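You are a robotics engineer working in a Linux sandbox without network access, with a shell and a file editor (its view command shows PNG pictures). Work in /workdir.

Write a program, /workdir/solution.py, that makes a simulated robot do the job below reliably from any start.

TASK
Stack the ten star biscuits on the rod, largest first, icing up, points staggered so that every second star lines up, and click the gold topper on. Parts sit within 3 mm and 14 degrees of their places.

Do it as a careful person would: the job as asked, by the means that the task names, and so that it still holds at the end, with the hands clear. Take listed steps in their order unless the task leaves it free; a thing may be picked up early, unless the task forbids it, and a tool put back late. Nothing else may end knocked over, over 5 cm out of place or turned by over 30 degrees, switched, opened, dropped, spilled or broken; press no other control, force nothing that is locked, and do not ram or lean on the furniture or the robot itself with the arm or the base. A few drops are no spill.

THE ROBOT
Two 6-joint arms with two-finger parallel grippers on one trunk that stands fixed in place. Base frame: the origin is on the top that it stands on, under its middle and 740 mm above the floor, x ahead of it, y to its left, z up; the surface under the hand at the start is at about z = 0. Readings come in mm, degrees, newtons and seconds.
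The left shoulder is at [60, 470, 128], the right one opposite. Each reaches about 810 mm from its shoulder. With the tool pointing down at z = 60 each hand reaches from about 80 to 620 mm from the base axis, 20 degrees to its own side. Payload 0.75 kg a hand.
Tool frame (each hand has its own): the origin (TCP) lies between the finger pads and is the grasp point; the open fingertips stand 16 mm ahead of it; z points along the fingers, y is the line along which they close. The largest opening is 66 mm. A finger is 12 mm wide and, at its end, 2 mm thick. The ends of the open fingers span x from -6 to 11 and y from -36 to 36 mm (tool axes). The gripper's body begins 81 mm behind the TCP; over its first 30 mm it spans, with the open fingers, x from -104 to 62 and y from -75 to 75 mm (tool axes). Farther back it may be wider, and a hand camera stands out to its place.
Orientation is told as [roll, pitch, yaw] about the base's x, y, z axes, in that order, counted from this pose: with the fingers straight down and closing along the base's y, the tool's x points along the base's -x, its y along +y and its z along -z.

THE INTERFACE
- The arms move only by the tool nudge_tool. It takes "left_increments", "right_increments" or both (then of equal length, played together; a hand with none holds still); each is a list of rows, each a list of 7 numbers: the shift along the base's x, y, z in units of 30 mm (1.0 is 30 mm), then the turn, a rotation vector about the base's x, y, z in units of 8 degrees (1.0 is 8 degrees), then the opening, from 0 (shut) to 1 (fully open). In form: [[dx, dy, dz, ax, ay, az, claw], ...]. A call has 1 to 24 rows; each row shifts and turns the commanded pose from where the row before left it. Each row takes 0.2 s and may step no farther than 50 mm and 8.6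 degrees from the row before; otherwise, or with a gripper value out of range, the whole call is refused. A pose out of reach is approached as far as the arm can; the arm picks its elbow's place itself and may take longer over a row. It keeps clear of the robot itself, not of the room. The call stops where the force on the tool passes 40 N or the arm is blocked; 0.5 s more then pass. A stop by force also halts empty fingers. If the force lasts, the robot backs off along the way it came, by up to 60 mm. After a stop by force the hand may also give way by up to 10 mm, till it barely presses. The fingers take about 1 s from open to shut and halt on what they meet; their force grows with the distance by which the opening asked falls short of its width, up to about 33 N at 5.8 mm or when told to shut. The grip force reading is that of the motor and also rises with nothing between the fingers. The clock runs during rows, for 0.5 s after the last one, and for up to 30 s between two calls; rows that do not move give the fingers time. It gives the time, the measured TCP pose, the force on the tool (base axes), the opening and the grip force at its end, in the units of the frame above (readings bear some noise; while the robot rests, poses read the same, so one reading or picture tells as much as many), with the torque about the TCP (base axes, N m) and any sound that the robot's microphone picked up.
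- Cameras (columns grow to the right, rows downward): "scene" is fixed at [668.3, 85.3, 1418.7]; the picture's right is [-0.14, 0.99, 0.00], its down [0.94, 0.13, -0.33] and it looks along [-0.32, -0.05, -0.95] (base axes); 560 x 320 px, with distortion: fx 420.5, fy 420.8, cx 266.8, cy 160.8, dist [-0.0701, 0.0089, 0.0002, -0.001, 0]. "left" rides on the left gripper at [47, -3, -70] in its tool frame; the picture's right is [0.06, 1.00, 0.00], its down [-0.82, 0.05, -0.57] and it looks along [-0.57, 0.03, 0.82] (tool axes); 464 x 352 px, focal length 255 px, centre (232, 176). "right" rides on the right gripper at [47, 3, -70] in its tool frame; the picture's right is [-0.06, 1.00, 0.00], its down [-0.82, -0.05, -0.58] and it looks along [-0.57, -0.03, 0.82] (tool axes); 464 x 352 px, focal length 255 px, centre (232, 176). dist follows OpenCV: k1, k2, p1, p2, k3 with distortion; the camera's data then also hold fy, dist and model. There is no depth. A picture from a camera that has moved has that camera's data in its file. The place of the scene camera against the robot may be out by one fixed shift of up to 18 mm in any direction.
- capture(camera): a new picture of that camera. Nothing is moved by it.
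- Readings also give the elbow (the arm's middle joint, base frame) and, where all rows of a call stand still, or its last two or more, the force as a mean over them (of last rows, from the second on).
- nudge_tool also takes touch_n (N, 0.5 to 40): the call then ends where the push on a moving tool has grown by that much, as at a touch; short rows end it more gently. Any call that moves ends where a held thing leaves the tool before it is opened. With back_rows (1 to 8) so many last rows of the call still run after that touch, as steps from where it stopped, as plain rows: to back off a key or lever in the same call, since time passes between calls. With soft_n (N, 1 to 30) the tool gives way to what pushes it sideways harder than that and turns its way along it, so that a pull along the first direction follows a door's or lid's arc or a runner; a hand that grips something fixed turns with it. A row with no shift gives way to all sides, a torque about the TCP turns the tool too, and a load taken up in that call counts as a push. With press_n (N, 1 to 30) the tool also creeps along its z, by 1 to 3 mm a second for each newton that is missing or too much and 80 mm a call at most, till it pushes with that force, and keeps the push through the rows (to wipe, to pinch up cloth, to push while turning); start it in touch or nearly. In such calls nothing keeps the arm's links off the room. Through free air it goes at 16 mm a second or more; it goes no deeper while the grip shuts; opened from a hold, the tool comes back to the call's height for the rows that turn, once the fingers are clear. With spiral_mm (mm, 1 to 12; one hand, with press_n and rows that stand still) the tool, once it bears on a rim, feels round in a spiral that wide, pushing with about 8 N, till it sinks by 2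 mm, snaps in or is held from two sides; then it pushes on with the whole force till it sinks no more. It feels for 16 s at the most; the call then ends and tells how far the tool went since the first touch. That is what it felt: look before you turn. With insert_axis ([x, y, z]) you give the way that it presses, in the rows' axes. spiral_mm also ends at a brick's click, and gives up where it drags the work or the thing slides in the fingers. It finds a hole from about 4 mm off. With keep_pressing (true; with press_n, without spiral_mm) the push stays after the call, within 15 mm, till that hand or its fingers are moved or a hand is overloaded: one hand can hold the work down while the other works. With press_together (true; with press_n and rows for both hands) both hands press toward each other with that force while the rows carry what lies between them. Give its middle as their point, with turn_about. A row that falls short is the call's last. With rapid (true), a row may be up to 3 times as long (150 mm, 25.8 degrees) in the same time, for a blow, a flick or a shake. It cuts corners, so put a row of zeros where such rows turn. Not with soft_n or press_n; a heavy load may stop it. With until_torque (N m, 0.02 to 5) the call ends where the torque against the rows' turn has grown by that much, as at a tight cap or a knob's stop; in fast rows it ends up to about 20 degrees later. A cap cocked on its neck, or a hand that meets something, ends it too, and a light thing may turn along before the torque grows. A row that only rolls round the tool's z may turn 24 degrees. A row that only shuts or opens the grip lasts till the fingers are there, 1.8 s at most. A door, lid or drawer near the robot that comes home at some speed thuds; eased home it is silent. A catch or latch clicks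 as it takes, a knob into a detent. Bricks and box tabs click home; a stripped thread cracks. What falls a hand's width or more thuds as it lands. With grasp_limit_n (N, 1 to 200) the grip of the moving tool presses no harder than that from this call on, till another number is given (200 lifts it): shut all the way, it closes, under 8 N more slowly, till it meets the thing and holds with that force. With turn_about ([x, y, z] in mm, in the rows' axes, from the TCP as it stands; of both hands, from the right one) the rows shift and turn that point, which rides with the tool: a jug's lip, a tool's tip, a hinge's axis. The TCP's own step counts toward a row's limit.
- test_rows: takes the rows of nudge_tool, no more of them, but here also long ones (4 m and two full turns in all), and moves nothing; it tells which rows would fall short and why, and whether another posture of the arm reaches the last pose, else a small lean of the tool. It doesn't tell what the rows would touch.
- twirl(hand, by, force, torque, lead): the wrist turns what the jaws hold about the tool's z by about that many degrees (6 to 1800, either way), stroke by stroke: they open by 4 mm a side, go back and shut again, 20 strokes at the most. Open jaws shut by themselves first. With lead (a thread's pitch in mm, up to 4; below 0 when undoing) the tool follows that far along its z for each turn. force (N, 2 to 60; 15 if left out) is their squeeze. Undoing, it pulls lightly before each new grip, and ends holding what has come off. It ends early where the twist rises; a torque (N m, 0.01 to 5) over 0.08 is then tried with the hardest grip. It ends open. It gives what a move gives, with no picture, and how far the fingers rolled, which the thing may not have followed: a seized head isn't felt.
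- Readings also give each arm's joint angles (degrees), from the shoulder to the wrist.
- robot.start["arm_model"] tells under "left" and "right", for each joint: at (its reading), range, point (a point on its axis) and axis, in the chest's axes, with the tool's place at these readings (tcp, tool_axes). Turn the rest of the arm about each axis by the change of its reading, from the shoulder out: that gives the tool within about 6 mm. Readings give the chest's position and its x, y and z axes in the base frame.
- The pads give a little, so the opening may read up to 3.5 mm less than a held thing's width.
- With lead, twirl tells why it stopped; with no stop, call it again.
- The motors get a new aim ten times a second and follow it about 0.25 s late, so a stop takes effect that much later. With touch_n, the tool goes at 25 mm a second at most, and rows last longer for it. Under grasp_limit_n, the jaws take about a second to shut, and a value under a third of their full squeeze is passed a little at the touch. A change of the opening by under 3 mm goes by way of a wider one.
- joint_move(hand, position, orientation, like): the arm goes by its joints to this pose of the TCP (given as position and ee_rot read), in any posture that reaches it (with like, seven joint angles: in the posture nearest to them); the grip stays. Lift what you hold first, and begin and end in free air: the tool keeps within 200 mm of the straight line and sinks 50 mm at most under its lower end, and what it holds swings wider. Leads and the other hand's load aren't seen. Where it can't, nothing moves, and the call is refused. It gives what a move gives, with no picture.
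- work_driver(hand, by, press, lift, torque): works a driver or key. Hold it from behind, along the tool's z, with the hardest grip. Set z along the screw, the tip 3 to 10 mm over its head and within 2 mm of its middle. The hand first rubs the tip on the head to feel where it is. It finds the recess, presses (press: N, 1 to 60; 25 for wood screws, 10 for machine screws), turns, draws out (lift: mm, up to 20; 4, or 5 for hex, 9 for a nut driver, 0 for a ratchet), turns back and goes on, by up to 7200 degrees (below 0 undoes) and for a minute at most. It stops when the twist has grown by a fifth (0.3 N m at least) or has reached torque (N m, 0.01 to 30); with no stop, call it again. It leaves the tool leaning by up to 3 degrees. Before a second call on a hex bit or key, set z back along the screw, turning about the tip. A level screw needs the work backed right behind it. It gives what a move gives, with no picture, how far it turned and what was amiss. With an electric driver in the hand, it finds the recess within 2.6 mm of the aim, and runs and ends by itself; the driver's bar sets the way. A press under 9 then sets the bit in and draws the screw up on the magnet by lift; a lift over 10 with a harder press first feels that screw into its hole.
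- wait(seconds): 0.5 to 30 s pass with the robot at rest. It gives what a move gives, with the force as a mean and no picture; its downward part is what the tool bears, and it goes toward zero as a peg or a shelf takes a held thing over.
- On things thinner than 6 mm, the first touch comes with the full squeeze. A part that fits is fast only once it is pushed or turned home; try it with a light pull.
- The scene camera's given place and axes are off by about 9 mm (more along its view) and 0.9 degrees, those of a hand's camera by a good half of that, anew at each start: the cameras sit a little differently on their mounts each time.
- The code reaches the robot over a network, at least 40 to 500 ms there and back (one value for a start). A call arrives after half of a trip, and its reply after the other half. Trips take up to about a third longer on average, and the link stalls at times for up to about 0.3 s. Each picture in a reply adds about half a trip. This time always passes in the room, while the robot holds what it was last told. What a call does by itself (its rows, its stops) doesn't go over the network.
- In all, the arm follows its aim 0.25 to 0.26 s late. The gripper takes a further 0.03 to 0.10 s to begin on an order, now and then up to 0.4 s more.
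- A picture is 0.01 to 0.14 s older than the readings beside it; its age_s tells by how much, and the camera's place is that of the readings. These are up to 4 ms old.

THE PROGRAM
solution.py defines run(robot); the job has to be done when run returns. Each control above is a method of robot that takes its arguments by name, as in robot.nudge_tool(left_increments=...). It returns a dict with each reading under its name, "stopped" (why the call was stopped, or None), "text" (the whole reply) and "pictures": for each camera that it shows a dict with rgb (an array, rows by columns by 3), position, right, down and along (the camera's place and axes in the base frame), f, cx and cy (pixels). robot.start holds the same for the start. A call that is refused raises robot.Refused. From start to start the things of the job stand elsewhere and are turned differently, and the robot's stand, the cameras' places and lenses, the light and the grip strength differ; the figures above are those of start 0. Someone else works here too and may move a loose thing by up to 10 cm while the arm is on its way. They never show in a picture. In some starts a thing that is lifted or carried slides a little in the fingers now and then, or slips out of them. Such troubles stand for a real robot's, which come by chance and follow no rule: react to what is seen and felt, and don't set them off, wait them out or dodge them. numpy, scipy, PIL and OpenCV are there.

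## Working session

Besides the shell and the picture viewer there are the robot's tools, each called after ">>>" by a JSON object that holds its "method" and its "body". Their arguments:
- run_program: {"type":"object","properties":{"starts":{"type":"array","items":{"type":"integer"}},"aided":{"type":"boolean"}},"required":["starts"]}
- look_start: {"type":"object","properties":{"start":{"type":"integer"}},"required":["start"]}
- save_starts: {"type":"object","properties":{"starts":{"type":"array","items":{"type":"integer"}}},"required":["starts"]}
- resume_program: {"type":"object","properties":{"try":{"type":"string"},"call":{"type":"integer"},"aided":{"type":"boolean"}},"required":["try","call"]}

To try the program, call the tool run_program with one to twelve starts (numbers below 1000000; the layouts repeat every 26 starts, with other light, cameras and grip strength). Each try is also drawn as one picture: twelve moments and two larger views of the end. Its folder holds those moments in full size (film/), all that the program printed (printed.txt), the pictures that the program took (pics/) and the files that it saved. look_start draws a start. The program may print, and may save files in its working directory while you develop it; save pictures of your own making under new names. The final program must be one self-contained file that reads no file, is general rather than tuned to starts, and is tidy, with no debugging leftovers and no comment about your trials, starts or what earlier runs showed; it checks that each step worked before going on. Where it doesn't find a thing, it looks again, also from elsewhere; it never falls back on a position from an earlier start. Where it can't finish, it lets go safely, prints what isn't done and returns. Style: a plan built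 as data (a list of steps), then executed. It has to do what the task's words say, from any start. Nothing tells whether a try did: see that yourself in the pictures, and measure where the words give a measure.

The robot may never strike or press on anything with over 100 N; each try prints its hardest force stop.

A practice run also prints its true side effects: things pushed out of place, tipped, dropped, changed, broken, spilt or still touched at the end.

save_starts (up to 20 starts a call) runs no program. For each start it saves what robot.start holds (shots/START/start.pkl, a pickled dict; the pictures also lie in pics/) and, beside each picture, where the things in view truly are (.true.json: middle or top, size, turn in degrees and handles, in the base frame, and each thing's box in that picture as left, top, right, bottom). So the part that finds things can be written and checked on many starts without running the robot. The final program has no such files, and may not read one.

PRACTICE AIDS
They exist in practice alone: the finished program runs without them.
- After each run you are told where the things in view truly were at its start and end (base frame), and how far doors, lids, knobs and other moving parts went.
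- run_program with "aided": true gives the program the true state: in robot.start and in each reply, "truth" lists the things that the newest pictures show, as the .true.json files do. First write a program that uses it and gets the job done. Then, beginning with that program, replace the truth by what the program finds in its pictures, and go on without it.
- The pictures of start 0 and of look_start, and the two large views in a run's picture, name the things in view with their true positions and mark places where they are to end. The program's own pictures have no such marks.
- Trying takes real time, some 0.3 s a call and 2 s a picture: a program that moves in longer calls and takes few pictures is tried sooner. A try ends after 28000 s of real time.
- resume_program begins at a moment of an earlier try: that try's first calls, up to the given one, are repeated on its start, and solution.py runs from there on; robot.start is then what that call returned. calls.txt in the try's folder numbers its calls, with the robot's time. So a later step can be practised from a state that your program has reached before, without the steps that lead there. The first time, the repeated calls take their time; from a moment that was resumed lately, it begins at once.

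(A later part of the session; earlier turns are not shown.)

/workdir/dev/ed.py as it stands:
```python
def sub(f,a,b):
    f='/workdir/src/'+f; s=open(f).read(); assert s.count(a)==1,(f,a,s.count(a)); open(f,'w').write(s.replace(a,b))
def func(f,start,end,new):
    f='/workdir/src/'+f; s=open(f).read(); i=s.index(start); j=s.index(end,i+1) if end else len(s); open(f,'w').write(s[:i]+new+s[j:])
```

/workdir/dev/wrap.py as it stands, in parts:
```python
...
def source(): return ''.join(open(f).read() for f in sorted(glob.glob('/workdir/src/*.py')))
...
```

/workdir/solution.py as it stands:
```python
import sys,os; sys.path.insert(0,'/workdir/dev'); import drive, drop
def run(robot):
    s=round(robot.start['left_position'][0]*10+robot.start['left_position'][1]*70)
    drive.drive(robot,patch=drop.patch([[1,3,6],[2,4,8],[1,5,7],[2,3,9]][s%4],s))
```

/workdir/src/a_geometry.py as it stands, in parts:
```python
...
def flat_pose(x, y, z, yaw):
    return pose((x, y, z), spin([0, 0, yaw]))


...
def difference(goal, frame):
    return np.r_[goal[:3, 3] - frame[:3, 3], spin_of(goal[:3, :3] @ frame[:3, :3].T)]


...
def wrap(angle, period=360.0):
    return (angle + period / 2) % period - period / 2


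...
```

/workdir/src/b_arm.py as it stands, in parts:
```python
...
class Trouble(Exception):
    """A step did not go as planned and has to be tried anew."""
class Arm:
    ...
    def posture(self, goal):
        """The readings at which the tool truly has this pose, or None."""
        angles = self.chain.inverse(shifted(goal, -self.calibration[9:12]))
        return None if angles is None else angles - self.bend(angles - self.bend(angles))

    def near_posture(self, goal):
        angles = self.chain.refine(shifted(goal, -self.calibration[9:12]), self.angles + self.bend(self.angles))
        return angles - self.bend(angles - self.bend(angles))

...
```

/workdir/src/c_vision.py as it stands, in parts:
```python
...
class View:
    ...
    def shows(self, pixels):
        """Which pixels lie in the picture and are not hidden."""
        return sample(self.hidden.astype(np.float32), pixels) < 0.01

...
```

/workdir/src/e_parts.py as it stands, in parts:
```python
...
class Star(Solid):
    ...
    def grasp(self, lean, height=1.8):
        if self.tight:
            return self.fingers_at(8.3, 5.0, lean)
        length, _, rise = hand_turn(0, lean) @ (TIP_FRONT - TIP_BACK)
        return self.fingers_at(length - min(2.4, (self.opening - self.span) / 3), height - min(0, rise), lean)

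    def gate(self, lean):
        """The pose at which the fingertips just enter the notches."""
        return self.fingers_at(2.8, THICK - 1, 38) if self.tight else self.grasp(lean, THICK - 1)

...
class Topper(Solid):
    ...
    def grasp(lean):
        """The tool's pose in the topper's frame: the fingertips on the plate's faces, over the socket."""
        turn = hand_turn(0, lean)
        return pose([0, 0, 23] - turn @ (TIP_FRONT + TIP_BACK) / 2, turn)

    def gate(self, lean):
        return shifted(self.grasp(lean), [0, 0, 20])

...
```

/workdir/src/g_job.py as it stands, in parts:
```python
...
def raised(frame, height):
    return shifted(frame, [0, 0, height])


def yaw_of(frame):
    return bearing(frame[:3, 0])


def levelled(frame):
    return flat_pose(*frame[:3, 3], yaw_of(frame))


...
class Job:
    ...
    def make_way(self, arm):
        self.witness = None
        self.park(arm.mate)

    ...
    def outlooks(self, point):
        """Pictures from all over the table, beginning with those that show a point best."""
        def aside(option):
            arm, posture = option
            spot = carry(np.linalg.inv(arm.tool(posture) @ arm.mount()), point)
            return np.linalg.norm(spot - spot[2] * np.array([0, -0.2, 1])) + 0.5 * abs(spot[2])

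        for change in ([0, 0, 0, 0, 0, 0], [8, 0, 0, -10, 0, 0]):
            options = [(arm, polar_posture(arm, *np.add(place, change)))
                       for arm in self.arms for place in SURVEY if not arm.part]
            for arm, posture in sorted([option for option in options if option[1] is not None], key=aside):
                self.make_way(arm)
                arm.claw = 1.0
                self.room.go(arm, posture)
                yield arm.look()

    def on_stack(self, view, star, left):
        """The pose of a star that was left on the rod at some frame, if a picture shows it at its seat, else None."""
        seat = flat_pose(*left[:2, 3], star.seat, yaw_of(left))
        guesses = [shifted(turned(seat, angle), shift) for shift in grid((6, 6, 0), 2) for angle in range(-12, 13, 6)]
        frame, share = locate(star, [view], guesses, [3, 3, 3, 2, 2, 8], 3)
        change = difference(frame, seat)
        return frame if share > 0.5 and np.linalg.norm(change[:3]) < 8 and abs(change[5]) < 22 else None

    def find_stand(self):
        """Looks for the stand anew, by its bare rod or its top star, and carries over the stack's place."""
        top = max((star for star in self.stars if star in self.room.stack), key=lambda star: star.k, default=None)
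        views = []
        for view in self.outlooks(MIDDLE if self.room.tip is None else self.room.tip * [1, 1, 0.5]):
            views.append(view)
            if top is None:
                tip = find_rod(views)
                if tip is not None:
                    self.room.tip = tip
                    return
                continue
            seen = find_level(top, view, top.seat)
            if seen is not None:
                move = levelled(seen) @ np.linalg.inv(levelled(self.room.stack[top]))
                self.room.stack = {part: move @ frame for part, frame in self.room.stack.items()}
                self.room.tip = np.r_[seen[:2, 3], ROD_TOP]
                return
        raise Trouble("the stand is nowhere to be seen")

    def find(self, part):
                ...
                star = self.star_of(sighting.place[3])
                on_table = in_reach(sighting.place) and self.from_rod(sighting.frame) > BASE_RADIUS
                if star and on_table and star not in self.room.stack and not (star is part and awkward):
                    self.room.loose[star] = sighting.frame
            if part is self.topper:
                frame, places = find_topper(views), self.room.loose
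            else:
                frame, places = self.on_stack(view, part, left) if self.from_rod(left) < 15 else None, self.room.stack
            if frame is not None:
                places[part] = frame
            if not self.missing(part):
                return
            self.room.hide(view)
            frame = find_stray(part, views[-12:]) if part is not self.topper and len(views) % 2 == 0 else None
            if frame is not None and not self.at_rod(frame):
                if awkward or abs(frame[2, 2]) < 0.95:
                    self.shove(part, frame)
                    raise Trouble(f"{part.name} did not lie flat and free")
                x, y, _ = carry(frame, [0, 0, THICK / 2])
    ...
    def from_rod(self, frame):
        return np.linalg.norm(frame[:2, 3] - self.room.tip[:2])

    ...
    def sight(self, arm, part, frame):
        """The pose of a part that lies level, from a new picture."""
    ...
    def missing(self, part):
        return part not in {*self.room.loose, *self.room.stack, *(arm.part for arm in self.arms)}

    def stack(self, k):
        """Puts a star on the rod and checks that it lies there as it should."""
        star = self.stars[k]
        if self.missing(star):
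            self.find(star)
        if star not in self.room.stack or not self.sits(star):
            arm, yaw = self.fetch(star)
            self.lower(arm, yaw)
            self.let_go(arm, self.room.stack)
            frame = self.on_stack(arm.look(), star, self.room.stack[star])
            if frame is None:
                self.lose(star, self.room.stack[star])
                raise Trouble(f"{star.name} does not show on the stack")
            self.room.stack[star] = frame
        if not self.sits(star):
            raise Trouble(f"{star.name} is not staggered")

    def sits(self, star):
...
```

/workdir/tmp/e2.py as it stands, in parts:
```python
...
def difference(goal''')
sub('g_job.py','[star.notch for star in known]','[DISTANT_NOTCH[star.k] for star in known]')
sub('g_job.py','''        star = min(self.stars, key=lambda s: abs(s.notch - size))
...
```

```bash
cd /workdir && cp -r src tmp/src_055 && cat > tmp/e1.py <<'EOF'
import sys; sys.path.insert(0,'dev')
from ed import *
sub('g_job.py','''        self.make_way(arm)
        arm.claw = 1.0
        self.room.go(arm, arm.posture(raised(frame @ part.gate(lean), 45)))
        frame = self.sight(arm, part, frame)
        arm.claw = part.opening / OPENING
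        self.vain.append(arm.near_posture(frame @ part.grasp(lean)))
''','''        self.make_way(arm)
        self.vain.append(arm.posture(frame @ part.grasp(lean)))
        arm.claw = 1.0
        self.room.go(arm, arm.posture(raised(frame @ part.gate(lean), 45)))
        frame = self.sight(arm, part, frame)
        arm.claw = part.opening / OPENING
''')
sub('g_job.py','''        return frame if share > 0.5 and np.linalg.norm(change[:3]) < 8 and abs(change[5]) < 22 else None
''','''        return frame if share > 0.5 + np.linalg.norm(change[:3]) / 70 and abs(change[5]) < 22 else None

    def move_stand(self, star, seen):
        """Carries the stack's place over to where one of its stars now shows."""
        after, before = (flat_pose(*frame[:2, 3], 0, yaw_of(frame)) for frame in (seen, self.room.stack[star]))
        self.room.stack = {part: after @ np.linalg.inv(before) @ frame for part, frame in self.room.stack.items()}
        self.room.tip = np.r_[seen[:2, 3], ROD_TOP]
''')
sub('g_job.py','''                move = levelled(seen) @ np.linalg.inv(levelled(self.room.stack[top]))
                self.room.stack = {part: move @ frame for part, frame in self.room.stack.items()}
                self.room.tip = np.r_[seen[:2, 3], ROD_TOP]
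                return
''','''                self.move_stand(top, seen)
                return
''')
sub('g_job.py','''        """Looks for the stand anew, by its bare rod or its top star, and carries over the stack's place."""''','''        """Looks for the stand anew, by its bare rod or its top star."""''')
sub('g_job.py','''            if frame is not None:
                places[part] = frame
            if not self.missing(part):''','''            if frame is not None and self.missing(part):
                places[part] = frame
            if not self.missing(part):''')
sub('g_job.py','''                raise Trouble(f"{star.name} does not show on the stack")
            self.room.stack[star] = frame
''','''                raise Trouble(f"{star.name} does not show on the stack")
            if self.from_rod(frame) > 6:
                self.move_stand(star, frame)
            self.room.stack[star] = frame
''')
EOF
python tmp/e1.py && cat src/e_parts.py
```

```text
# ---------------------------------------------------------------- finding the parts

BLUR = 0.1    # pixels by which an outline is found too far in


def ring(radius, height, count=16):
    angles = np.arange(count) * 2 * np.pi / count
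    return np.c_[radius * np.cos(angles), radius * np.sin(angles), np.full(count, float(height))]


def topper_pieces(tip=18.3, notch=9.6, middle=27.5, thick=9.8, radius=9.0):
    """The topper as convex pieces; its frame sits under the socket, with x along the plate."""
    pieces = [np.vstack([ring(radius, 0), ring(radius, 12), ring(thick / 2, 16)])]
    for angle in range(90, 450, 72):
        kite = [(0, 0), (notch, angle - 36), (tip, angle), (notch, angle + 36)]
        pieces.append(np.array([[reach * direction(turn)[0], side, middle + reach * direction(turn)[1]]
                                for reach, turn in kite for side in (-thick / 2, thick / 2)]))
    return pieces


class Solid:
    """A part made of convex pieces and known by its silhouette."""

    pieces = ()
    upturned = False

    def errors(self, view, pixels, frame):
        """Pixel distances from the outline, with the part at a frame relative to the camera, and which of them to trust."""
        distances = [outside(pixels, view.project(carry(frame, piece), np.eye(4))) for piece in self.pieces]
        return np.min(distances, 0) + BLUR, np.ones(len(pixels), bool)

    def expected(self, view, frame):
        """Pixels at which the outline should show."""
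        hulls = [hull_of(view.project(carry(frame, piece), np.eye(4))) for piece in self.pieces]
        pixels = np.vstack([hull + (np.roll(hull, -1, 0) - hull) * share for hull in hulls for share in (0.2, 0.5, 0.8)])
        return pixels[self.errors(view, pixels, frame)[0] > BLUR - 0.01]


class Star(Solid):
    """Biscuit number k, counted from the largest: its shape, its grasp and its looks.

    It is known by its icing, unless it lies upturned; its frame is then under the icing.
    """

    period = 72              # its symmetry
    pivot = (0, 0, THICK)    # the point round which a fit turns it
    play = 2.5               # how far it may seem to turn in the fingers without having met anything

    def __init__(self, k):
        self.k, self.name, self.notch = k, f"star {k + 1}", ICING_NOTCH[k]
        self.seat = BASE_TOP + THICK * k
        self.span = 2 * NOTCH_RADIUS[k] * np.sin(0.4 * np.pi) + 5.3    # between the two notches that are gripped
        self.tight = self.span > OPENING - 3    # the fingers go in with their corners first and wedge
        self.lean = 27 if self.tight else 30 if k < 5 else 20    # of the hand that holds it best
        self.leans = (self.lean,) if self.tight else (-12, 0, 12, 18, 24, 30, 36, 42)
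        self.opening = min(OPENING, self.span + 13)
        kite = [(NOTCH_RADIUS[k], 180), (NOTCH_RADIUS[k], -36), (TIP_RADIUS[k], -2), (TIP_RADIUS[k], 2),
                (NOTCH_RADIUS[k], 36)]
        self.pieces = [np.array([reach * direction(angle + turn) + [0, 0, height]
                                 for reach, turn in kite for height in (0, THICK)]) for angle in range(0, 360, 72)]
        self.corners = np.vstack(self.pieces)
        self.balls = np.c_[np.vstack([ring(radius, THICK / 2, 5) for radius in np.arange(TIP_RADIUS[k] - 5, 0, -9)]),
                           np.full(5 * len(np.arange(TIP_RADIUS[k] - 5, 0, -9)), 7.0)]

    def fingers_at(self, behind, height, lean):
        """The tool's pose in the star's frame, by where the fingertips' back corners lie to two notches."""
        turn = hand_turn(0, lean)
        return pose([-NOTCH_RADIUS[self.k] * np.cos(0.4 * np.pi) - behind, 0, height] - turn @ TIP_BACK, turn)

    def grasp(self, lean, height=1.8):
        if self.tight:
            return self.fingers_at(8.3, 5.0, lean)
        length, _, rise = hand_turn(0, lean) @ (TIP_FRONT - TIP_BACK)
        return self.fingers_at(length - min(2.4, (self.opening - self.span) / 3), height - min(0, rise), lean)

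    def gate(self, lean):
        """The pose at which the fingertips just enter the notches."""
        return self.fingers_at(2.8, THICK - 1, 38) if self.tight else self.grasp(lean, THICK - 1)

    def exits(self):
        """Further poses that letting go needs."""
        return [self.fingers_at(6.0, 6.5, 48)] if self.tight else []

    def slips(self, held, _):
        """Where to seek the star in the hand: guesses, their spread, how many to try and the share that will do."""
        yield [held @ pose(shift) for shift in grid((3, 0, 3), 1.5)], [3, 1.5, 3, 2, 6, 2], 1, 0.8
        yield [held @ about(self.pivot, [0, pitch, 0], shift + [0, 0, 4]) for pitch in range(-30, 31, 6)
               for shift in grid((8, 0, 14), 2)], [4, 2, 4, 4, 9, 3], 4, 0.7

    def outlines(self, view):
        return view.dough() if self.upturned else view.icing()

    def errors(self, view, pixels, frame):
        if self.upturned:
            return super().errors(view, pixels, frame)
        camera = np.linalg.inv(frame)
        probes = np.vstack([pixels, pixels + [0.02, 0], pixels + [0, 0.02]])
        top, foot = (view.cast(probes, height, camera)[0] for height in (THICK, THICK - ICING_THICK))
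        error, across, down = np.minimum(icing_error(top, self.notch), icing_error(foot, self.notch)).reshape(3, -1)
        errors = 0.02 * error / (np.hypot(across - error, down - error) + 1e-9)
        return errors + BLUR, on_straight_edges(top[:len(pixels)], self.notch)

    def expected(self, view, frame):
        if self.upturned:
            return super().expected(view, frame)
        root = self.notch * direction(36)
        flank = root + np.outer(np.linspace(0.1, 1.0, 6) * self.notch, direction(-np.degrees(FLANK)))
        points = np.vstack([flank * [1, side, 0] @ spin([0, 0, turn]).T + [0, 0, THICK]
                            for side in (-1, 1) for turn in range(0, 360, 72)])
        return view.project(carry(frame, points), np.eye(4))


class Topper(Solid):
    """The gold topper: its shape, its grasp and its looks."""

    name, period, play = "the topper", 180, 6.0
    seat, pivot = BASE_TOP + THICK * STARS, (0, 0, 23)
    span, opening, tight = 9.8, 40.0, False
    lean, leans = 8, (-12, 0, 8, 16, 24, 36)
    pieces = topper_pieces()
    corners = np.vstack(pieces)
    balls = np.array([[0, 0, 8, 11], [0, 0, 28, 19]])

    @staticmethod
    def grasp(lean):
        """The tool's pose in the topper's frame: the fingertips on the plate's faces, over the socket."""
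        turn = hand_turn(0, lean)
        return pose([0, 0, 23] - turn @ (TIP_FRONT + TIP_BACK) / 2, turn)

    def gate(self, lean):
        return shifted(self.grasp(lean), [0, 0, 20])

    @staticmethod
    def exits():
        return []

    def slips(self, held, from_aside):
        """As for a star.  How the topper has swung in the fingers only shows from aside."""
        guesses = [held @ about(self.pivot, [0, pitch, 0], shift) for shift in grid((4.5, 0, 9), 1.5)
                   for pitch in (range(-18, 19, 6) if from_aside else [0])]
        yield guesses, [3, 0.1, 3, 0.2, 8, 0.2] if from_aside else [3, 3, 3, 0.3, 0.3, 0.3], 2, 0.5

    @staticmethod
    def outlines(view):
        return view.gold()


def locate(shape, views, guesses, spread, tries=1):
    """Fits a part's pose to pictures, from the best guesses; `spread` tells how far it may differ, in its own axes.

    Returns the pose and the share of the outline in sight that bears it out.
    """
    inverses = [np.linalg.inv(view.camera) for view in views]
    outlines = [np.vstack([[-999, -999]] + [outline for outline, _ in shape.outlines(view)]) for view in views]
    trees = [cKDTree(outline) for outline in outlines]

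    def misses(frame):
        gaps = [np.zeros(0)]
        for view, inverse, tree in zip(views, inverses, trees):
            pixels = shape.expected(view, inverse @ frame)
            gaps.append(tree.query(pixels[view.shows(pixels)])[0])
        gaps = np.concatenate(gaps)
        return np.r_[gaps, np.full(max(0, 18 - len(gaps)), 99)]

    def refine(guess):
        def placed(values):
            return guess @ about(shape.pivot, values[3:], values[:3])

        def errors(values, chosen):
            frame = placed(values)
            return [shape.errors(view, pixels, inverse @ frame) for view, inverse, pixels in zip(views, inverses, chosen)]

        near = [outline[outside(outline, view.project(carry(guess, shape.corners))) < 10]
                for view, outline in zip(views, outlines)]
        values = np.zeros(6)
        for reach in (12, 5, 2, 1):
            chosen = [outline[(np.abs(error) < reach) & (sure | (reach > 2))]
                      for outline, (error, sure) in zip(near, errors(values, near))]
            chosen = [pixels[::1 + len(pixels) // 300] for pixels in chosen]
            values = solve(lambda v: (np.concatenate([error for error, _ in errors(v, chosen)]) / (0.4 * reach), v / spread),
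                           values, (1.0,), 4)
        return placed(values), (misses(placed(values)) < 1.2).mean()

    best = sorted(guesses, key=lambda frame: np.minimum(misses(frame), 10).mean())[:tries]
    return max(map(refine, best), key=lambda fit: fit[1])


def find_topper(views):
    """The pose of the upright topper, or None."""
    spots = [view.cast(area.mean(0)[None], 24.0)[0][0] for view in views for _, area in view.gold()]
    spots = np.array([spot for spot in spots if in_reach(spot)]).reshape(-1, 3)
    near = np.linalg.norm(spots[:, None] - spots, axis=2) < 20
    for index in np.argsort(-near.sum(1))[:4]:
        x, y, _ = np.median(spots[near[index]], axis=0)
        seeing = [view for view in views if view.shows(view.project([[x, y, 0], [x, y, 46]])).all()]
        seeing = sorted(seeing, key=lambda view: np.linalg.norm(view.camera[:3, 3] - [x, y, 0]))[:3]
        guesses = [flat_pose(x + dx, y + dy, 0, yaw) for yaw in range(0, 180, 15)
                   for dx in (-3, 0, 3) for dy in (-3, 0, 3)]
        frame, share = locate(Topper(), seeing, guesses, [5, 5, 1, 0.3, 0.3, 20])
        if share > 0.6:
            return frame
    return None


def find_level(star, view, height):
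    """The pose of a star that lies level at some height, or None."""
    spots = [view.cast(area, height + THICK)[0].mean(0) for _, area in view.icing()]
    guesses = [flat_pose(*(spot[:2] + shift), height, yaw) for spot in spots if in_reach(spot)
               for shift in grid((8, 8), 4) for yaw in range(0, 72, 8)]
    frame, share = locate(star, [view], guesses, [5, 5, 2, 0.3, 0.3, 8], 3) if guesses else (None, 0)
    return frame if share > 0.65 else None


def find_stray(star, views):
    """The pose of a star that may lie anyhow, from pictures in which all known things are hidden, or None.

    Random poses near unexplained patches of biscuit are bred until one fits all pictures.
    """
    cameras, random = [view.camera for view in views], np.random.default_rng(len(views))
    kinds = [np.pad(np.select([view.hidden, view.iced, view.baked], [0, 3, 2], 1), 1) for view in views]
    worth = np.array([[0, -1, 1, -0.5], [0, -1, -0.5, 1], [0, -1, 1, 1]])    # of each kind for dough, icing or either
    notch, least = NOTCH_RADIUS[star.k], 0.62 - 0.025 * star.k * (len(views) > 10)    # a small star fits less well
    inner = 0.9 * ICING_NOTCH[star.k] * np.array([direction(36), 1.35 * direction(17), 1.35 * direction(-17), [2, 0, 0]])
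    outer = (1.1 * notch + 2) * np.array([direction(36), 1.35 * direction(17), 1.35 * direction(-17), [1.85, 0, 0]])
    points = np.array([[np.vstack(spots @ spin([[0, 0, turn] for turn in range(0, 360, 72)])) + [0, 0, side * THICK / 2]
                        for side in (-1, 1)] for spots in (inner, outer)])

    def look_up(places):
        for view, camera, kind in zip(views, cameras, kinds):
            pixels = np.clip(view.project(places, camera) + 1, 0, np.subtract(kind.shape[::-1], 1)).astype(int)
            yield camera, kind[pixels[..., 1], pixels[..., 0]]

    def judge(middles, turns):
        """How well poses fit, and how many pictures' worth of each is in sight."""
        places = np.einsum("nij,abpj->nabpi", turns, points) + middles[:, None, None, None]
        score, seen = 0.15 * np.minimum(0, places[:, 0, ..., 2].min((1, 2))), 0
        for camera, kind in look_up(places):
            facing = ((camera[:3, 3] - middles) * turns[..., 2]).sum(1) > 0
            inside = worth[np.where(facing[:, None], [2, 1], [0, 2])[..., None], kind[:, 0]]
            score = score + inside.mean((1, 2)) - (kind[:, 1] > 1).all(1).mean(1)
            seen = seen + (kind[:, 0] > 0).mean((1, 2))
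        return score, seen

    spots = grid((430, 620, 24), 8) + [300, 0, 30]
    votes = sum(worth[2, kind] for _, kind in look_up(spots))
    for _ in range(6):
        if votes.max() < 2:
            break
        near = np.linalg.norm(spots - spots[random.choice(np.flatnonzero(votes == votes.max()))], axis=1) < 3 * notch
        middles = spots[random.choice(np.flatnonzero(near & (votes >= votes.max() - 1)), 6000)]
        turns, votes[near] = Rotation.random(6000, random).as_matrix(), 0
        for step in np.geomspace(14, 0.7, 12):
            fittest = np.argsort(-judge(middles, turns)[0])[np.arange(1000) % 40]
            noise = random.normal(size=(2, 1000, 3)) * step * (np.arange(1000) >= 40)[:, None]
            middles, turns = middles[fittest] + noise[0] * notch / 60, spin(noise[1]) @ turns[fittest]
        score, seen = judge(middles[:1], turns[:1])
        if score[0] > least * max(seen[0], 2.5):
            return pose(middles[0], turns[0]) @ pose([0, 0, -THICK / 2])
    return None


def in_reach(point):
    return -130 < point[0] < 740 and abs(point[1]) < 620


def find_rod(views):
    """The tip of the rod, where pictures show a thin, upright strip of wood over the bare stand, or None."""
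    spots = grid((270, 330, 0), 3) + [290, 0, 0]
    votes = np.zeros(len(spots))
    for view in views:
        camera = view.camera
        warmth = np.where(view.hidden, np.nan, view.warmth)
        aside = np.cross(spots - camera[:3, 3], [0, 0, 1])
        aside *= 10 / np.linalg.norm(aside, axis=1)[:, None]
        for height in np.linspace(BASE_TOP + 10, ROD_TOP - 10, 6):
            left, middle, right = (sample(warmth, view.project(spots + side * aside + [0, 0, height], camera))
                                   for side in (-1, 0, 1))
            votes += np.nan_to_num(np.clip(middle - np.maximum(left, right), -0.05, 0.12) * (middle > 0.12))
    tip = spots[votes.argmax()] + [0, 0, ROD_TOP]
    seeing = [view for view in views if view.shows(view.project([tip, tip - [0, 0, 60]])).all()]
    if len(seeing) < 2:
        return None
    tip, shares = fit_rod(seeing, tip, 90)
    return tip if (shares > 0.6).sum() >= 2 else None


def fit_rod(views, near, length):
    """Fits the rod's tip to the outline of its upper length; returns it and each picture's share that bears it out."""
    cameras = [view.camera for view in views]
    arc = np.radians(np.linspace(-50, 50, 9))[:, None]
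    depths = np.outer(np.geomspace(2.5, length, 14), [0, 0, 1])

    def outline(tip, camera):
        away = direction(bearing(tip - camera[:3, 3]))
        aside = np.cross([0, 0, 1], away)
        rim = np.cos(arc) * away + np.sin(arc) * aside
        points = np.vstack([ROD_RADIUS * aside - depths, -ROD_RADIUS * aside - depths, 3.6 * rim - [0, 0, 0.7]])
        upward = np.tile([0, 0, 1], (len(depths), 1))
        return tip + points, np.vstack([-upward, upward, np.cross([0, 0, 1], rim)])

    def outlines(values):
        """The values are x, y, the blur's shift of the edges and the tip's height as each picture has it."""
        return [outline(np.r_[values[:2], height], camera) for height, camera in zip(values[3:], cameras)]

    def errors(values):
        return np.array([edges.errors(points, camera)
                         for edges, (points, _), camera in zip(found, outlines(values), cameras)]) - values[2]

    prior, spread = np.r_[near[:2], 0, [ROD_TOP] * len(views)], np.r_[8, 8, 0.3, [1.5] * len(views)]
    shifts = grid((12, 12, 3), 1)
    rises = np.hstack([view.contrast(np.where(view.hidden, np.nan, -view.warmth), *model, shifts, 2, camera)
                       for view, model, camera in zip(views, outlines(prior), cameras)])
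    x, y, z = shifts[(np.clip(rises / 0.06, -0.3, 1).mean(1) - 0.0007 * (shifts ** 2).sum(1)).argmax()]
    values = prior + np.r_[x, y, 0, [z] * len(views)]
    for reach in (4, 2):
        found = [view.edges(-view.warmth, *model, reach, camera)
                 for view, model, camera in zip(views, outlines(values), cameras)]
        shown = np.array([view.shows(edges.pixels) for view, edges in zip(views, found)])
        used = shown & (np.array([edges.strength for edges in found]) > 0.015)
        values = solve(lambda v: (errors(v)[used] / 0.4, (v - prior) / spread), values, (reach, 1.5))
    good = used & (np.abs(errors(values)) < 1.3)
    return np.r_[values[:2], values[3:].mean()], good.sum(1) / np.maximum(shown.sum(1), 15)


def fit_stub(views, star):
    """Fits the rod's tip, where it sticks out of the last star, to its rim against the icing."""
    near, arc = star[:3, 3] + [0, 0, ROD_TOP - BASE_TOP - THICK * (STARS - 1)], np.linspace(-80, 80, 17)
    rims = [np.array([direction(bearing(near - view.camera[:3, 3]) + turn) for turn in arc]) for view in views]
    shift = np.zeros(3)
    for reach in (3, 1.5):
        found = []
        for view, rim in zip(views, rims):
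            points = near + 3.6 * rim - [0, 0, 0.7]
            edges = view.edges(view.vivid, points + shift, np.cross([0, 0, 1], rim), reach, view.camera)
            behind = carry(np.linalg.inv(star), view.cast(edges.pixels, star[2, 3] + THICK)[0])
            found.append((edges, points, (edges.strength > 5) & (np.hypot(*behind.T[:2]) > ICING_HOLE + 0.8)))
        shift[:2] = solve(lambda v: (np.concatenate([edges.errors(points + [*v, 0])[used] / 0.4
                                                     for edges, points, used in found]), v / 0.7), shift[:2], (reach, 1.5))
    return near + shift
```

```bash
cd /workdir && cat > tmp/e2.py <<'EOF'
import sys; sys.path.insert(0,'dev')
from ed import *
sub('g_job.py','''        change = difference(frame, seat)
        return frame if share > 0.5 + np.linalg.norm(change[:3]) / 70 and abs(change[5]) < 22 else None
''','''        x, y, rise, _, _, turn = difference(frame, seat)
        return frame if share > 0.52 + np.hypot(x, y) / 70 and abs(rise) < 7 and abs(turn) < 22 else None
''')
EOF
python tmp/e2.py && cat > dev/final.sh <<'EOF'
cd /workdir && python -c "import sys; sys.path.insert(0,'dev'); import wrap; open('solution.py','w').write(wrap.source())" && python -m py_compile solution.py && wc -l solution.py && awk 'length>125' solution.py | wc -l
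EOF
bash dev/final.sh; python -m pyflakes solution.py 2>&1 | head; head -60 solution.py; timeout 200 python dev/dry.py 0 25 2>&1 | tail -8 | cut -c1-200
```

```text
2021 solution.py
2
python3.13: No module named pyflakes
"""Stack ten star biscuits on a rod, largest first and staggered, and click the topper on.

Lengths are in mm, angles in degrees and poses are 4x4 matrices in the base frame.
"""
from collections import Counter
from contextlib import suppress
from dataclasses import dataclass
from itertools import product

import cv2
import numpy as np
from scipy import ndimage
from scipy.cluster.hierarchy import fcluster, linkage
from scipy.spatial import ConvexHull, cKDTree
from scipy.spatial.transform import Rotation

# The parts.  A star's frame sits under its hole, with x toward one of its points.
STARS = 10
THICK = 12.0
TIP_RADIUS = 61.0 - 4.4 * np.arange(STARS)
NOTCH_RADIUS = 31.8 - 2.31 * np.arange(STARS)
ICING_NOTCH = 30.14 - 2.342 * np.arange(STARS)
DISTANT_NOTCH = 30.14 - 2.31 * np.arange(STARS)    # as it looks from afar, where blur fills it in
ICING_HOLE, ICING_THICK = 5.55, 0.35
FLANK = np.radians(24.5)
BASE_RADIUS, BASE_TOP = 70.0, 22.0
ROD_RADIUS, ROD_TOP = 4.0, 153.0
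SOCKET = 9.2    # how far the topper goes down on the rod

# The hand, in its tool frame.
OPENING = 66.0
HAND_DOWN = np.diag([-1.0, 1.0, -1.0])
TIP_FRONT = np.array([-1.3, 0.0, 17.2])    # the corners of a fingertip
TIP_BACK = np.array([8.7, 0.0, 17.2])
PINCH = np.array([3.7, 0.0, 14.0])         # a held part turns round this point
JOINTS = [0, 1, 3, 4, 5, 6]


# ---------------------------------------------------------------- geometry

def spin(vector):
    """Rotation matrices for rotation vectors given in degrees."""
    return Rotation.from_rotvec(vector, degrees=True).as_matrix()


def spin_of(matrix):
    return Rotation.from_matrix(matrix).as_rotvec(degrees=True)


def pose(position=(0, 0, 0), turn=None):
    result = np.eye(4)
    result[:3, 3] = position
    if turn is not None:
        result[:3, :3] = turn
    return result


def flat_pose(x, y, z, yaw):
    return pose((x, y, z), spin([0, 0, yaw]))

0 r27(cost 5) r30 l30 r24 l24 r18 r18 r18 l18 r18 l16
25 r27(gap 2) l30 l24 l30 l18(gap 0) l18 l18 r12 r18 r18 l8
```

>>> {"method": "run_program", "body": {"starts": [104,105,106,107,108,109,110,111,112,113]}}

```text
start 104: the program ran to its end; ended at 687 s after 482 calls; force stops 0; side effects: none; picture: runs/056_start104/film.png
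truly, at the start (base frame, mm): biscuit tree stand middle [200.0, -87.0, 77.0], turned -86.0 degrees; iced star biscuit middle [484.0, -401.0, 6.0], turned 91.0 degrees; iced star biscuit middle [317.0, 77.0, 6.0], turned 42.0 degrees; iced star biscuit middle [341.0, 425.0, 6.0], turned -68.0 degrees; iced star biscuit middle [461.0, -251.0, 6.0], turned 82.0 degrees; iced star biscuit middle [315.0, 236.0, 6.0], turned -167.0 degrees; iced star biscuit middle [342.0, -280.0, 6.0], turned 93.0 degrees; iced star biscuit middle [522.0, -59.0, 6.0], turned 62.0 degrees; iced star biscuit middle [344.0, -176.0, 6.0], turned 177.0 degrees; iced star biscuit middle [419.0, -45.0, 6.0], turned -62.0 degrees; iced star biscuit middle [458.0, -142.0, 6.0], turned 166.0 degrees; star topper middle [305.0, -42.0, 23.0], turned 88.0 degrees
truly, at the end (base frame, mm): biscuit tree stand middle [201.0, -90.0, 77.0], turned -86.0 degrees; iced star biscuit middle [197.0, -94.0, 28.0], turned 129.0 degrees; iced star biscuit middle [199.0, -86.0, 40.0], turned 21.0 degrees; iced star biscuit middle [197.0, -92.0, 52.0], turned 129.0 degrees; iced star biscuit middle [197.0, -90.0, 64.0], turned 93.0 degrees; iced star biscuit middle [202.0, -94.0, 76.0], turned -159.0 degrees; iced star biscuit middle [197.0, -90.0, 88.0], turned 93.0 degrees; iced star biscuit middle [198.0, -92.0, 100.0], turned 129.0 degrees; iced star biscuit middle [200.0, -93.0, 112.0], turned 165.0 degrees; iced star biscuit middle [203.0, -90.0, 124.0], turned -87.0 degrees; iced star biscuit middle [201.0, -91.0, 136.0], turned 162.0 degrees; star topper middle [201.0, -90.0, 166.0], turned 105.0 degrees; separator plate middle [180.0, 800.0, 24.0], turned -90.0 degrees

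start 105: the program ran to its end; ended at 700 s after 517 calls; force stops 0; side effects: none; picture: runs/056_start105/film.png
truly, at the start (base frame, mm): biscuit tree stand middle [263.0, 5.0, 77.0], turned 15.0 degrees; iced star biscuit middle [304.0, -345.0, 6.0], turned 157.0 degrees; iced star biscuit middle [212.0, 190.0, 6.0], turned -32.0 degrees; iced star biscuit middle [488.0, 380.0, 6.0], turned 16.0 degrees; iced star biscuit middle [490.0, -117.0, 6.0], turned 128.0 degrees; iced star biscuit middle [289.0, 383.0, 6.0], turned -109.0 degrees; iced star biscuit middle [101.0, -31.0, 6.0], turned 10.0 degrees; iced star biscuit middle [447.0, 87.0, 6.0], turned 127.0 degrees; iced star biscuit middle [170.0, -178.0, 6.0], turned 68.0 degrees; iced star biscuit middle [430.0, 272.0, 6.0], turned -100.0 degrees; iced star biscuit middle [344.0, 244.0, 6.0], turned 4.0 degrees; star topper middle [-30.0, 93.0, 23.0], turned -89.0 degrees
truly, at the end (base frame, mm): biscuit tree stand middle [263.0, 4.0, 77.0], turned 15.0 degrees; iced star biscuit middle [264.0, -1.0, 28.0], turned -160.0 degrees; iced star biscuit middle [267.0, 7.0, 40.0], turned -52.0 degrees; iced star biscuit middle [264.0, 9.0, 52.0], turned -16.0 degrees; iced star biscuit middle [259.0, 4.0, 64.0], turned 93.0 degrees; iced star biscuit middle [260.0, 3.0, 76.0], turned 129.0 degrees; iced star biscuit middle [266.0, 6.0, 88.0], turned -51.0 degrees; iced star biscuit middle [260.0, 7.0, 100.0], turned 57.0 degrees; iced star biscuit middle [262.0, 7.0, 112.0], turned 21.0 degrees; iced star biscuit middle [264.0, 2.0, 124.0], turned -159.0 degrees; iced star biscuit middle [262.0, 6.0, 136.0], turned 20.0 degrees; star topper middle [263.0, 4.0, 166.0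], turned -60.0 degrees; chilled dough roll middle [150.0, -825.0, 39.0], turned -90.0 degrees

start 106: the program ran to its end; ended at 767 s after 508 calls; force stops 0; side effects: none; picture: runs/056_start106/film.png
truly, at the start (base frame, mm): biscuit tree stand middle [211.0, -15.0, 77.0], turned -78.0 degrees; iced star biscuit middle [237.0, -341.0, 6.0], turned 174.0 degrees; iced star biscuit middle [52.0, 179.0, 6.0], turned -139.0 degrees; iced star biscuit middle [514.0, 297.0, 6.0], turned -164.0 degrees; iced star biscuit middle [372.0, 14.0, 6.0], turned -9.0 degrees; iced star biscuit middle [213.0, 381.0, 6.0], turned 145.0 degrees; iced star biscuit middle [134.0, -210.0, 6.0], turned 33.0 degrees; iced star biscuit middle [381.0, 193.0, 6.0], turned 73.0 degrees; iced star biscuit middle [409.0, -222.0, 6.0], turned -45.0 degrees; iced star biscuit middle [486.0, -131.0, 6.0], turned -8.0 degrees; iced star biscuit middle [284.0, 163.0, 6.0], turned 77.0 degrees; star topper middle [200.0, 108.0, 23.0], turned 23.0 degrees
truly, at the end (base frame, mm): biscuit tree stand middle [210.0, -17.0, 77.0], turned -78.0 degrees; iced star biscuit middle [206.0, -13.0, 28.0], turned 39.0 degrees; iced star biscuit middle [210.0, -11.0, 40.0], turned 3.0 degrees; iced star biscuit middle [210.0, -21.0, 52.0], turned -178.0 degrees; iced star biscuit middle [211.0, -13.0, 64.0], turned 3.0 degrees; iced star biscuit middle [213.0, -13.0, 76.0], turned -33.0 degrees; iced star biscuit middle [208.0, -15.0, 88.0], turned 75.0 degrees; iced star biscuit middle [208.0, -14.0, 100.0], turned 39.0 degrees; iced star biscuit middle [210.0, -14.0, 112.0], turned 3.0 degrees; iced star biscuit middle [209.0, -14.0, 124.0], turned 39.0 degrees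; iced star biscuit middle [208.0, -16.0, 136.0], turned 74.0 degrees; star topper middle [210.0, -17.0, 166.0], turned 104.0 degrees

start 107: the program ran to its end; ended at 695 s after 476 calls; force stops 0; side effects: none; picture: runs/056_start107/film.png
truly, at the start (base frame, mm): biscuit tree stand middle [185.0, 23.0, 77.0], turned 35.0 degrees; iced star biscuit middle [116.0, -271.0, 6.0], turned -100.0 degrees; iced star biscuit middle [321.0, 460.0, 6.0], turned -76.0 degrees; iced star biscuit middle [446.0, 295.0, 6.0], turned -125.0 degrees; iced star biscuit middle [521.0, -113.0, 6.0], turned -3.0 degrees; iced star biscuit middle [265.0, 264.0, 6.0], turned -176.0 degrees; iced star biscuit middle [346.0, -169.0, 6.0], turned -139.0 degrees; iced star biscuit middle [512.0, 56.0, 6.0], turned 71.0 degrees; iced star biscuit middle [282.0, -407.0, 6.0], turned -112.0 degrees; iced star biscuit middle [400.0, -65.0, 6.0], turned -21.0 degrees; iced star biscuit middle [403.0, -312.0, 6.0], turned 47.0 degrees; star topper middle [256.0, -207.0, 23.0], turned -47.0 degrees
truly, at the end (base frame, mm): biscuit tree stand middle [183.0, 21.0, 77.0], turned 35.0 degrees; iced star biscuit middle [179.0, 25.0, 28.0], turned 43.0 degrees; iced star biscuit middle [181.0, 18.0, 40.0], turned 151.0 degrees; iced star biscuit middle [184.0, 17.0, 52.0], turned -173.0 degrees; iced star biscuit middle [179.0, 22.0, 64.0], turned 79.0 degrees; iced star biscuit middle [181.0, 25.0, 76.0], turned 43.0 degrees; iced star biscuit middle [186.0, 22.0, 88.0], turned -65.0 degrees; iced star biscuit middle [181.0, 24.0, 100.0], turned 43.0 degrees; iced star biscuit middle [185.0, 19.0, 112.0], turned -138.0 degrees; iced star biscuit middle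 [184.0, 23.0, 124.0], turned -30.0 degrees; iced star biscuit middle [182.0, 20.0, 136.0], turned 150.0 degrees; star topper middle [183.0, 21.0, 166.0], turned -104.0 degrees

start 108: the program ran to its end; ended at 772 s after 542 calls; force stops 0; side effects: none; picture: runs/056_start108/film.png
truly, at the start (base frame, mm): biscuit tree stand middle [210.0, -28.0, 77.0], turned -8.0 degrees; iced star biscuit middle [83.0, -193.0, 6.0], turned 173.0 degrees; iced star biscuit middle [280.0, 143.0, 6.0], turned -152.0 degrees; iced star biscuit middle [460.0, 311.0, 6.0], turned 34.0 degrees; iced star biscuit middle [486.0, -70.0, 6.0], turned -110.0 degrees; iced star biscuit middle [134.0, 346.0, 6.0], turned 2.0 degrees; iced star biscuit middle [333.0, -356.0, 6.0], turned 98.0 degrees; iced star biscuit middle [504.0, 179.0, 6.0], turned 28.0 degrees; iced star biscuit middle [196.0, -241.0, 6.0], turned 170.0 degrees; iced star biscuit middle [368.0, -58.0, 6.0], turned 4.0 degrees; iced star biscuit middle [417.0, 77.0, 6.0], turned 159.0 degrees; star topper middle [187.0, -176.0, 23.0], turned 154.0 degrees
truly, at the end (base frame, mm): biscuit tree stand middle [206.0, -30.0, 77.0], turned -8.0 degrees; iced star biscuit middle [209.0, -25.0, 28.0], turned -26.0 degrees; iced star biscuit middle [209.0, -34.0, 40.0], turned -135.0 degrees; iced star biscuit middle [207.0, -26.0, 52.0], turned -27.0 degrees; iced star biscuit middle [209.0, -28.0, 64.0], turned -63.0 degrees; iced star biscuit middle [207.0, -33.0, 76.0], turned -170.0 degrees; iced star biscuit middle [205.0, -33.0, 88.0], turned 154.0 degrees; iced star biscuit middle [207.0, -27.0, 100.0], turned -26.0 degrees; iced star biscuit middle [205.0, -32.0, 112.0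], turned 163.0 degrees; iced star biscuit middle [207.0, -27.0, 124.0], turned -26.0 degrees; iced star biscuit middle [205.0, -32.0, 136.0], turned 153.0 degrees; star topper middle [206.0, -30.0, 166.0], turned 75.0 degrees

start 109: the program ran to its end; ended at 657 s after 485 calls; force stops 0; side effects: none; picture: runs/056_start109/film.png
truly, at the start (base frame, mm): biscuit tree stand middle [198.0, -62.0, 77.0], turned -96.0 degrees; iced star biscuit middle [238.0, -452.0, 6.0], turned -41.0 degrees; iced star biscuit middle [180.0, 109.0, 6.0], turned 123.0 degrees; iced star biscuit middle [250.0, 403.0, 6.0], turned 71.0 degrees; iced star biscuit middle [510.0, -118.0, 6.0], turned 151.0 degrees; iced star biscuit middle [55.0, 270.0, 6.0], turned 42.0 degrees; iced star biscuit middle [370.0, -141.0, 6.0], turned 149.0 degrees; iced star biscuit middle [451.0, 68.0, 6.0], turned 48.0 degrees; iced star biscuit middle [438.0, -290.0, 6.0], turned -116.0 degrees; iced star biscuit middle [326.0, 232.0, 6.0], turned 26.0 degrees; iced star biscuit middle [319.0, 66.0, 6.0], turned -96.0 degrees; star topper middle [194.0, -271.0, 23.0], turned 97.0 degrees
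truly, at the end (base frame, mm): biscuit tree stand middle [198.0, -65.0, 77.0], turned -97.0 degrees; iced star biscuit middle [203.0, -68.0, 28.0], turned -116.0 degrees; iced star biscuit middle [194.0, -69.0, 40.0], turned 135.0 degrees; iced star biscuit middle [202.0, -67.0, 52.0], turned -117.0 degrees; iced star biscuit middle [200.0, -69.0, 64.0], turned -153.0 degrees; iced star biscuit middle [197.0, -68.0, 76.0], turned 171.0 degrees; iced star biscuit middle [199.0, -68.0, 88.0], turned -153.0 degrees; iced star biscuit middle [197.0, -63.0, 100.0], turned 27.0 degrees; iced star biscuit middle [201.0, -65.0, 112.0], turned -81.0 degrees; iced star biscuit middle [200.0, -64.0, 124.0], turned -45.0 degrees; iced star biscuit middle [199.0, -65.0, 136.0], turned -81.0 degrees; star topper middle [198.0, -65.0, 166.0], turned 74.0 degrees

start 110: the program ran to its end; ended at 750 s after 484 calls; force stops 0; side effects: none; picture: runs/056_start110/film.png
truly, at the start (base frame, mm): biscuit tree stand middle [251.0, 28.0, 77.0], turned -54.0 degrees; iced star biscuit middle [39.0, -306.0, 6.0], turned 106.0 degrees; iced star biscuit middle [324.0, 225.0, 6.0], turned -177.0 degrees; iced star biscuit middle [501.0, 98.0, 6.0], turned 45.0 degrees; iced star biscuit middle [274.0, -176.0, 6.0], turned 126.0 degrees; iced star biscuit middle [177.0, 345.0, 6.0], turned -84.0 degrees; iced star biscuit middle [448.0, -322.0, 6.0], turned -67.0 degrees; iced star biscuit middle [406.0, -105.0, 6.0], turned 98.0 degrees; iced star biscuit middle [221.0, -473.0, 6.0], turned -95.0 degrees; iced star biscuit middle [214.0, 220.0, 6.0], turned -116.0 degrees; iced star biscuit middle [91.0, -18.0, 6.0], turned -98.0 degrees; star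 topper middle [86.0, 180.0, 23.0], turned 160.0 degrees
truly, at the end (base frame, mm): biscuit tree stand middle [250.0, 27.0, 77.0], turned -54.0 degrees; iced star biscuit middle [254.0, 24.0, 28.0], turned -130.0 degrees; iced star biscuit middle [245.0, 25.0, 40.0], turned 122.0 degrees; iced star biscuit middle [248.0, 32.0, 52.0], turned 15.0 degrees; iced star biscuit middle [246.0, 25.0, 64.0], turned 123.0 degrees; iced star biscuit middle [249.0, 24.0, 76.0], turned 158.0 degrees; iced star biscuit middle [251.0, 30.0, 88.0], turned -22.0 degrees; iced star biscuit middle [249.0, 25.0, 100.0], turned 158.0 degrees; iced star biscuit middle [251.0, 25.0, 112.0], turned -167.0 degrees; iced star biscuit middle [252.0, 26.0, 124.0], turned -130.0 degrees; iced star biscuit middle [250.0, 25.0, 136.0], turned -167.0 degrees; star topper middle [250.0, 27.0, 166.0], turned 120.0 degrees

start 111: the program ran to its end; ended at 678 s after 484 calls; force stops 0; side effects: none; picture: runs/056_start111/film.png
truly, at the start (base frame, mm): biscuit tree stand middle [293.0, 105.0, 77.0], turned -4.0 degrees; iced star biscuit middle [175.0, -209.0, 6.0], turned 14.0 degrees; iced star biscuit middle [64.0, 208.0, 6.0], turned -99.0 degrees; iced star biscuit middle [472.0, 367.0, 6.0], turned -144.0 degrees; iced star biscuit middle [530.0, -104.0, 6.0], turned 111.0 degrees; iced star biscuit middle [301.0, 340.0, 6.0], turned 109.0 degrees; iced star biscuit middle [347.0, -61.0, 6.0], turned -151.0 degrees; iced star biscuit middle [435.0, 65.0, 6.0], turned 10.0 degrees; iced star biscuit middle [348.0, -167.0, 6.0], turned -81.0 degrees; iced star biscuit middle [463.0, 246.0, 6.0], turned -124.0 degrees; iced star biscuit middle [567.0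, -201.0, 6.0], turned -1.0 degrees; star topper middle [216.0, 417.0, 23.0], turned 121.0 degrees
truly, at the end (base frame, mm): biscuit tree stand middle [293.0, 104.0, 77.0], turned -4.0 degrees; iced star biscuit middle [298.0, 106.0, 28.0], turned -73.0 degrees; iced star biscuit middle [292.0, 98.0, 40.0], turned -180.0 degrees; iced star biscuit middle [290.0, 101.0, 52.0], turned 144.0 degrees; iced star biscuit middle [289.0, 102.0, 64.0], turned 108.0 degrees; iced star biscuit middle [293.0, 108.0, 76.0], turned 0.0 degrees; iced star biscuit middle [293.0, 101.0, 88.0], turned 180.0 degrees; iced star biscuit middle [293.0, 107.0, 100.0], turned 0.0 degrees; iced star biscuit middle [295.0, 103.0, 112.0], turned -108.0 degrees; iced star biscuit middle [294.0, 102.0, 124.0], turned -145.0 degrees; iced star biscuit middle [292.0, 105.0, 136.0], turned 35.0 degrees; star topper middle [293.0, 104.0, 166.0], turned -60.0 degrees

start 112: the program ran to its end; ended at 779 s after 486 calls; force stops 0; side effects: none; picture: runs/056_start112/film.png
truly, at the start (base frame, mm): biscuit tree stand middle [328.0, -113.0, 77.0], turned 163.0 degrees; iced star biscuit middle [107.0, -118.0, 6.0], turned 0.0 degrees; iced star biscuit middle [335.0, 56.0, 6.0], turned -87.0 degrees; iced star biscuit middle [471.0, 122.0, 6.0], turned -158.0 degrees; iced star biscuit middle [520.0, -310.0, 6.0], turned -32.0 degrees; iced star biscuit middle [161.0, 260.0, 6.0], turned -127.0 degrees; iced star biscuit middle [178.0, -342.0, 6.0], turned 80.0 degrees; iced star biscuit middle [523.0, -122.0, 6.0], turned -40.0 degrees; iced star biscuit middle [310.0, -317.0, 6.0], turned 129.0 degrees; iced star biscuit middle [348.0, 290.0, 6.0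], turned 52.0 degrees; iced star biscuit middle [487.0, 12.0, 6.0], turned 15.0 degrees; star topper middle [190.0, 93.0, 23.0], turned -56.0 degrees
truly, at the end (base frame, mm): biscuit tree stand middle [327.0, -113.0, 77.0], turned 163.0 degrees; iced star biscuit middle [321.0, -111.0, 28.0], turned 70.0 degrees; iced star biscuit middle [332.0, -116.0, 40.0], turned -109.0 degrees; iced star biscuit middle [330.0, -117.0, 52.0], turned -145.0 degrees; iced star biscuit middle [325.0, -110.0, 64.0], turned 35.0 degrees; iced star biscuit middle [324.0, -116.0, 76.0], turned 143.0 degrees; iced star biscuit middle [330.0, -111.0, 88.0], turned -36.0 degrees; iced star biscuit middle [328.0, -110.0, 100.0], turned 0.0 degrees; iced star biscuit middle [327.0, -116.0, 112.0], turned -180.0 degrees; iced star biscuit middle [325.0, -112.0, 124.0], turned 72.0 degrees; iced star biscuit middle [326.0, -111.0, 136.0], turned 35.0 degrees; star topper middle [327.0, -113.0, 166.0], turned -120.0 degrees; separator plate middle [180.0, 800.0, 24.0], turned -90.0 degrees

start 113: the program ran to its end; ended at 716 s after 506 calls; force stops 0; side effects: none; picture: runs/056_start113/film.png
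truly, at the start (base frame, mm): biscuit tree stand middle [243.0, 57.0, 77.0], turned 0.0 degrees; iced star biscuit middle [146.0, -314.0, 6.0], turned 0.0 degrees; iced star biscuit middle [233.0, 239.0, 6.0], turned 16.0 degrees; iced star biscuit middle [437.0, 276.0, 6.0], turned 96.0 degrees; iced star biscuit middle [390.0, -49.0, 6.0], turned -174.0 degrees; iced star biscuit middle [259.0, 400.0, 6.0], turned -179.0 degrees; iced star biscuit middle [118.0, -82.0, 6.0], turned 156.0 degrees; iced star biscuit middle [261.0, -142.0, 6.0], turned 177.0 degrees; iced star biscuit middle [444.0, -223.0, 6.0], turned 6.0 degrees; iced star biscuit middle [396.0, 47.0, 6.0], turned -5.0 degrees; iced star biscuit middle [131.0, -200.0, 6.0], turned -23.0 degrees; star topper middle [86.0, 151.0, 23.0], turned 80.0 degrees
truly, at the end (base frame, mm): biscuit tree stand middle [240.0, 53.0, 77.0], turned 1.0 degrees; iced star biscuit middle [245.0, 56.0, 28.0], turned -57.0 degrees; iced star biscuit middle [245.0, 53.0, 40.0], turned -91.0 degrees; iced star biscuit middle [236.0, 54.0, 52.0], turned 87.0 degrees; iced star biscuit middle [241.0, 49.0, 64.0], turned -164.0 degrees; iced star biscuit middle [244.0, 55.0, 76.0], turned -57.0 degrees; iced star biscuit middle [242.0, 50.0, 88.0], turned -165.0 degrees; iced star biscuit middle [243.0, 51.0, 100.0], turned -129.0 degrees; iced star biscuit middle [239.0, 55.0, 112.0], turned 51.0 degrees; iced star biscuit middle [240.0, 55.0, 124.0], turned 16.0 degrees; iced star biscuit middle [241.0, 55.0, 136.0], turned -20.0 degrees; star topper middle [240.0, 53.0, 166.0], turned 119.0 degrees
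```

```bash
cd /workdir && cp solution.py tmp/final_056.py; cat runs/056_*/printed.txt | head; ls runs/056_start108 runs/056_start108/pics | head -20; ls runs/056_start108/pics | wc -l; head -3 runs/056_start108/calls.txt | cut -c1-300
```

```text
runs/056_start108:
calls.txt
film
film.png
pics
printed.txt
solution.py

runs/056_start108/pics:
000_left.json
000_left.png
000_right.json
000_right.png
000_scene.json
000_scene.png
005_left.json
005_left.png
007_left.json
007_left.png
010_left.json
356
1 3.2 s nudge_tool
2 6.0 s nudge_tool
3 7.7 s nudge_tool
```

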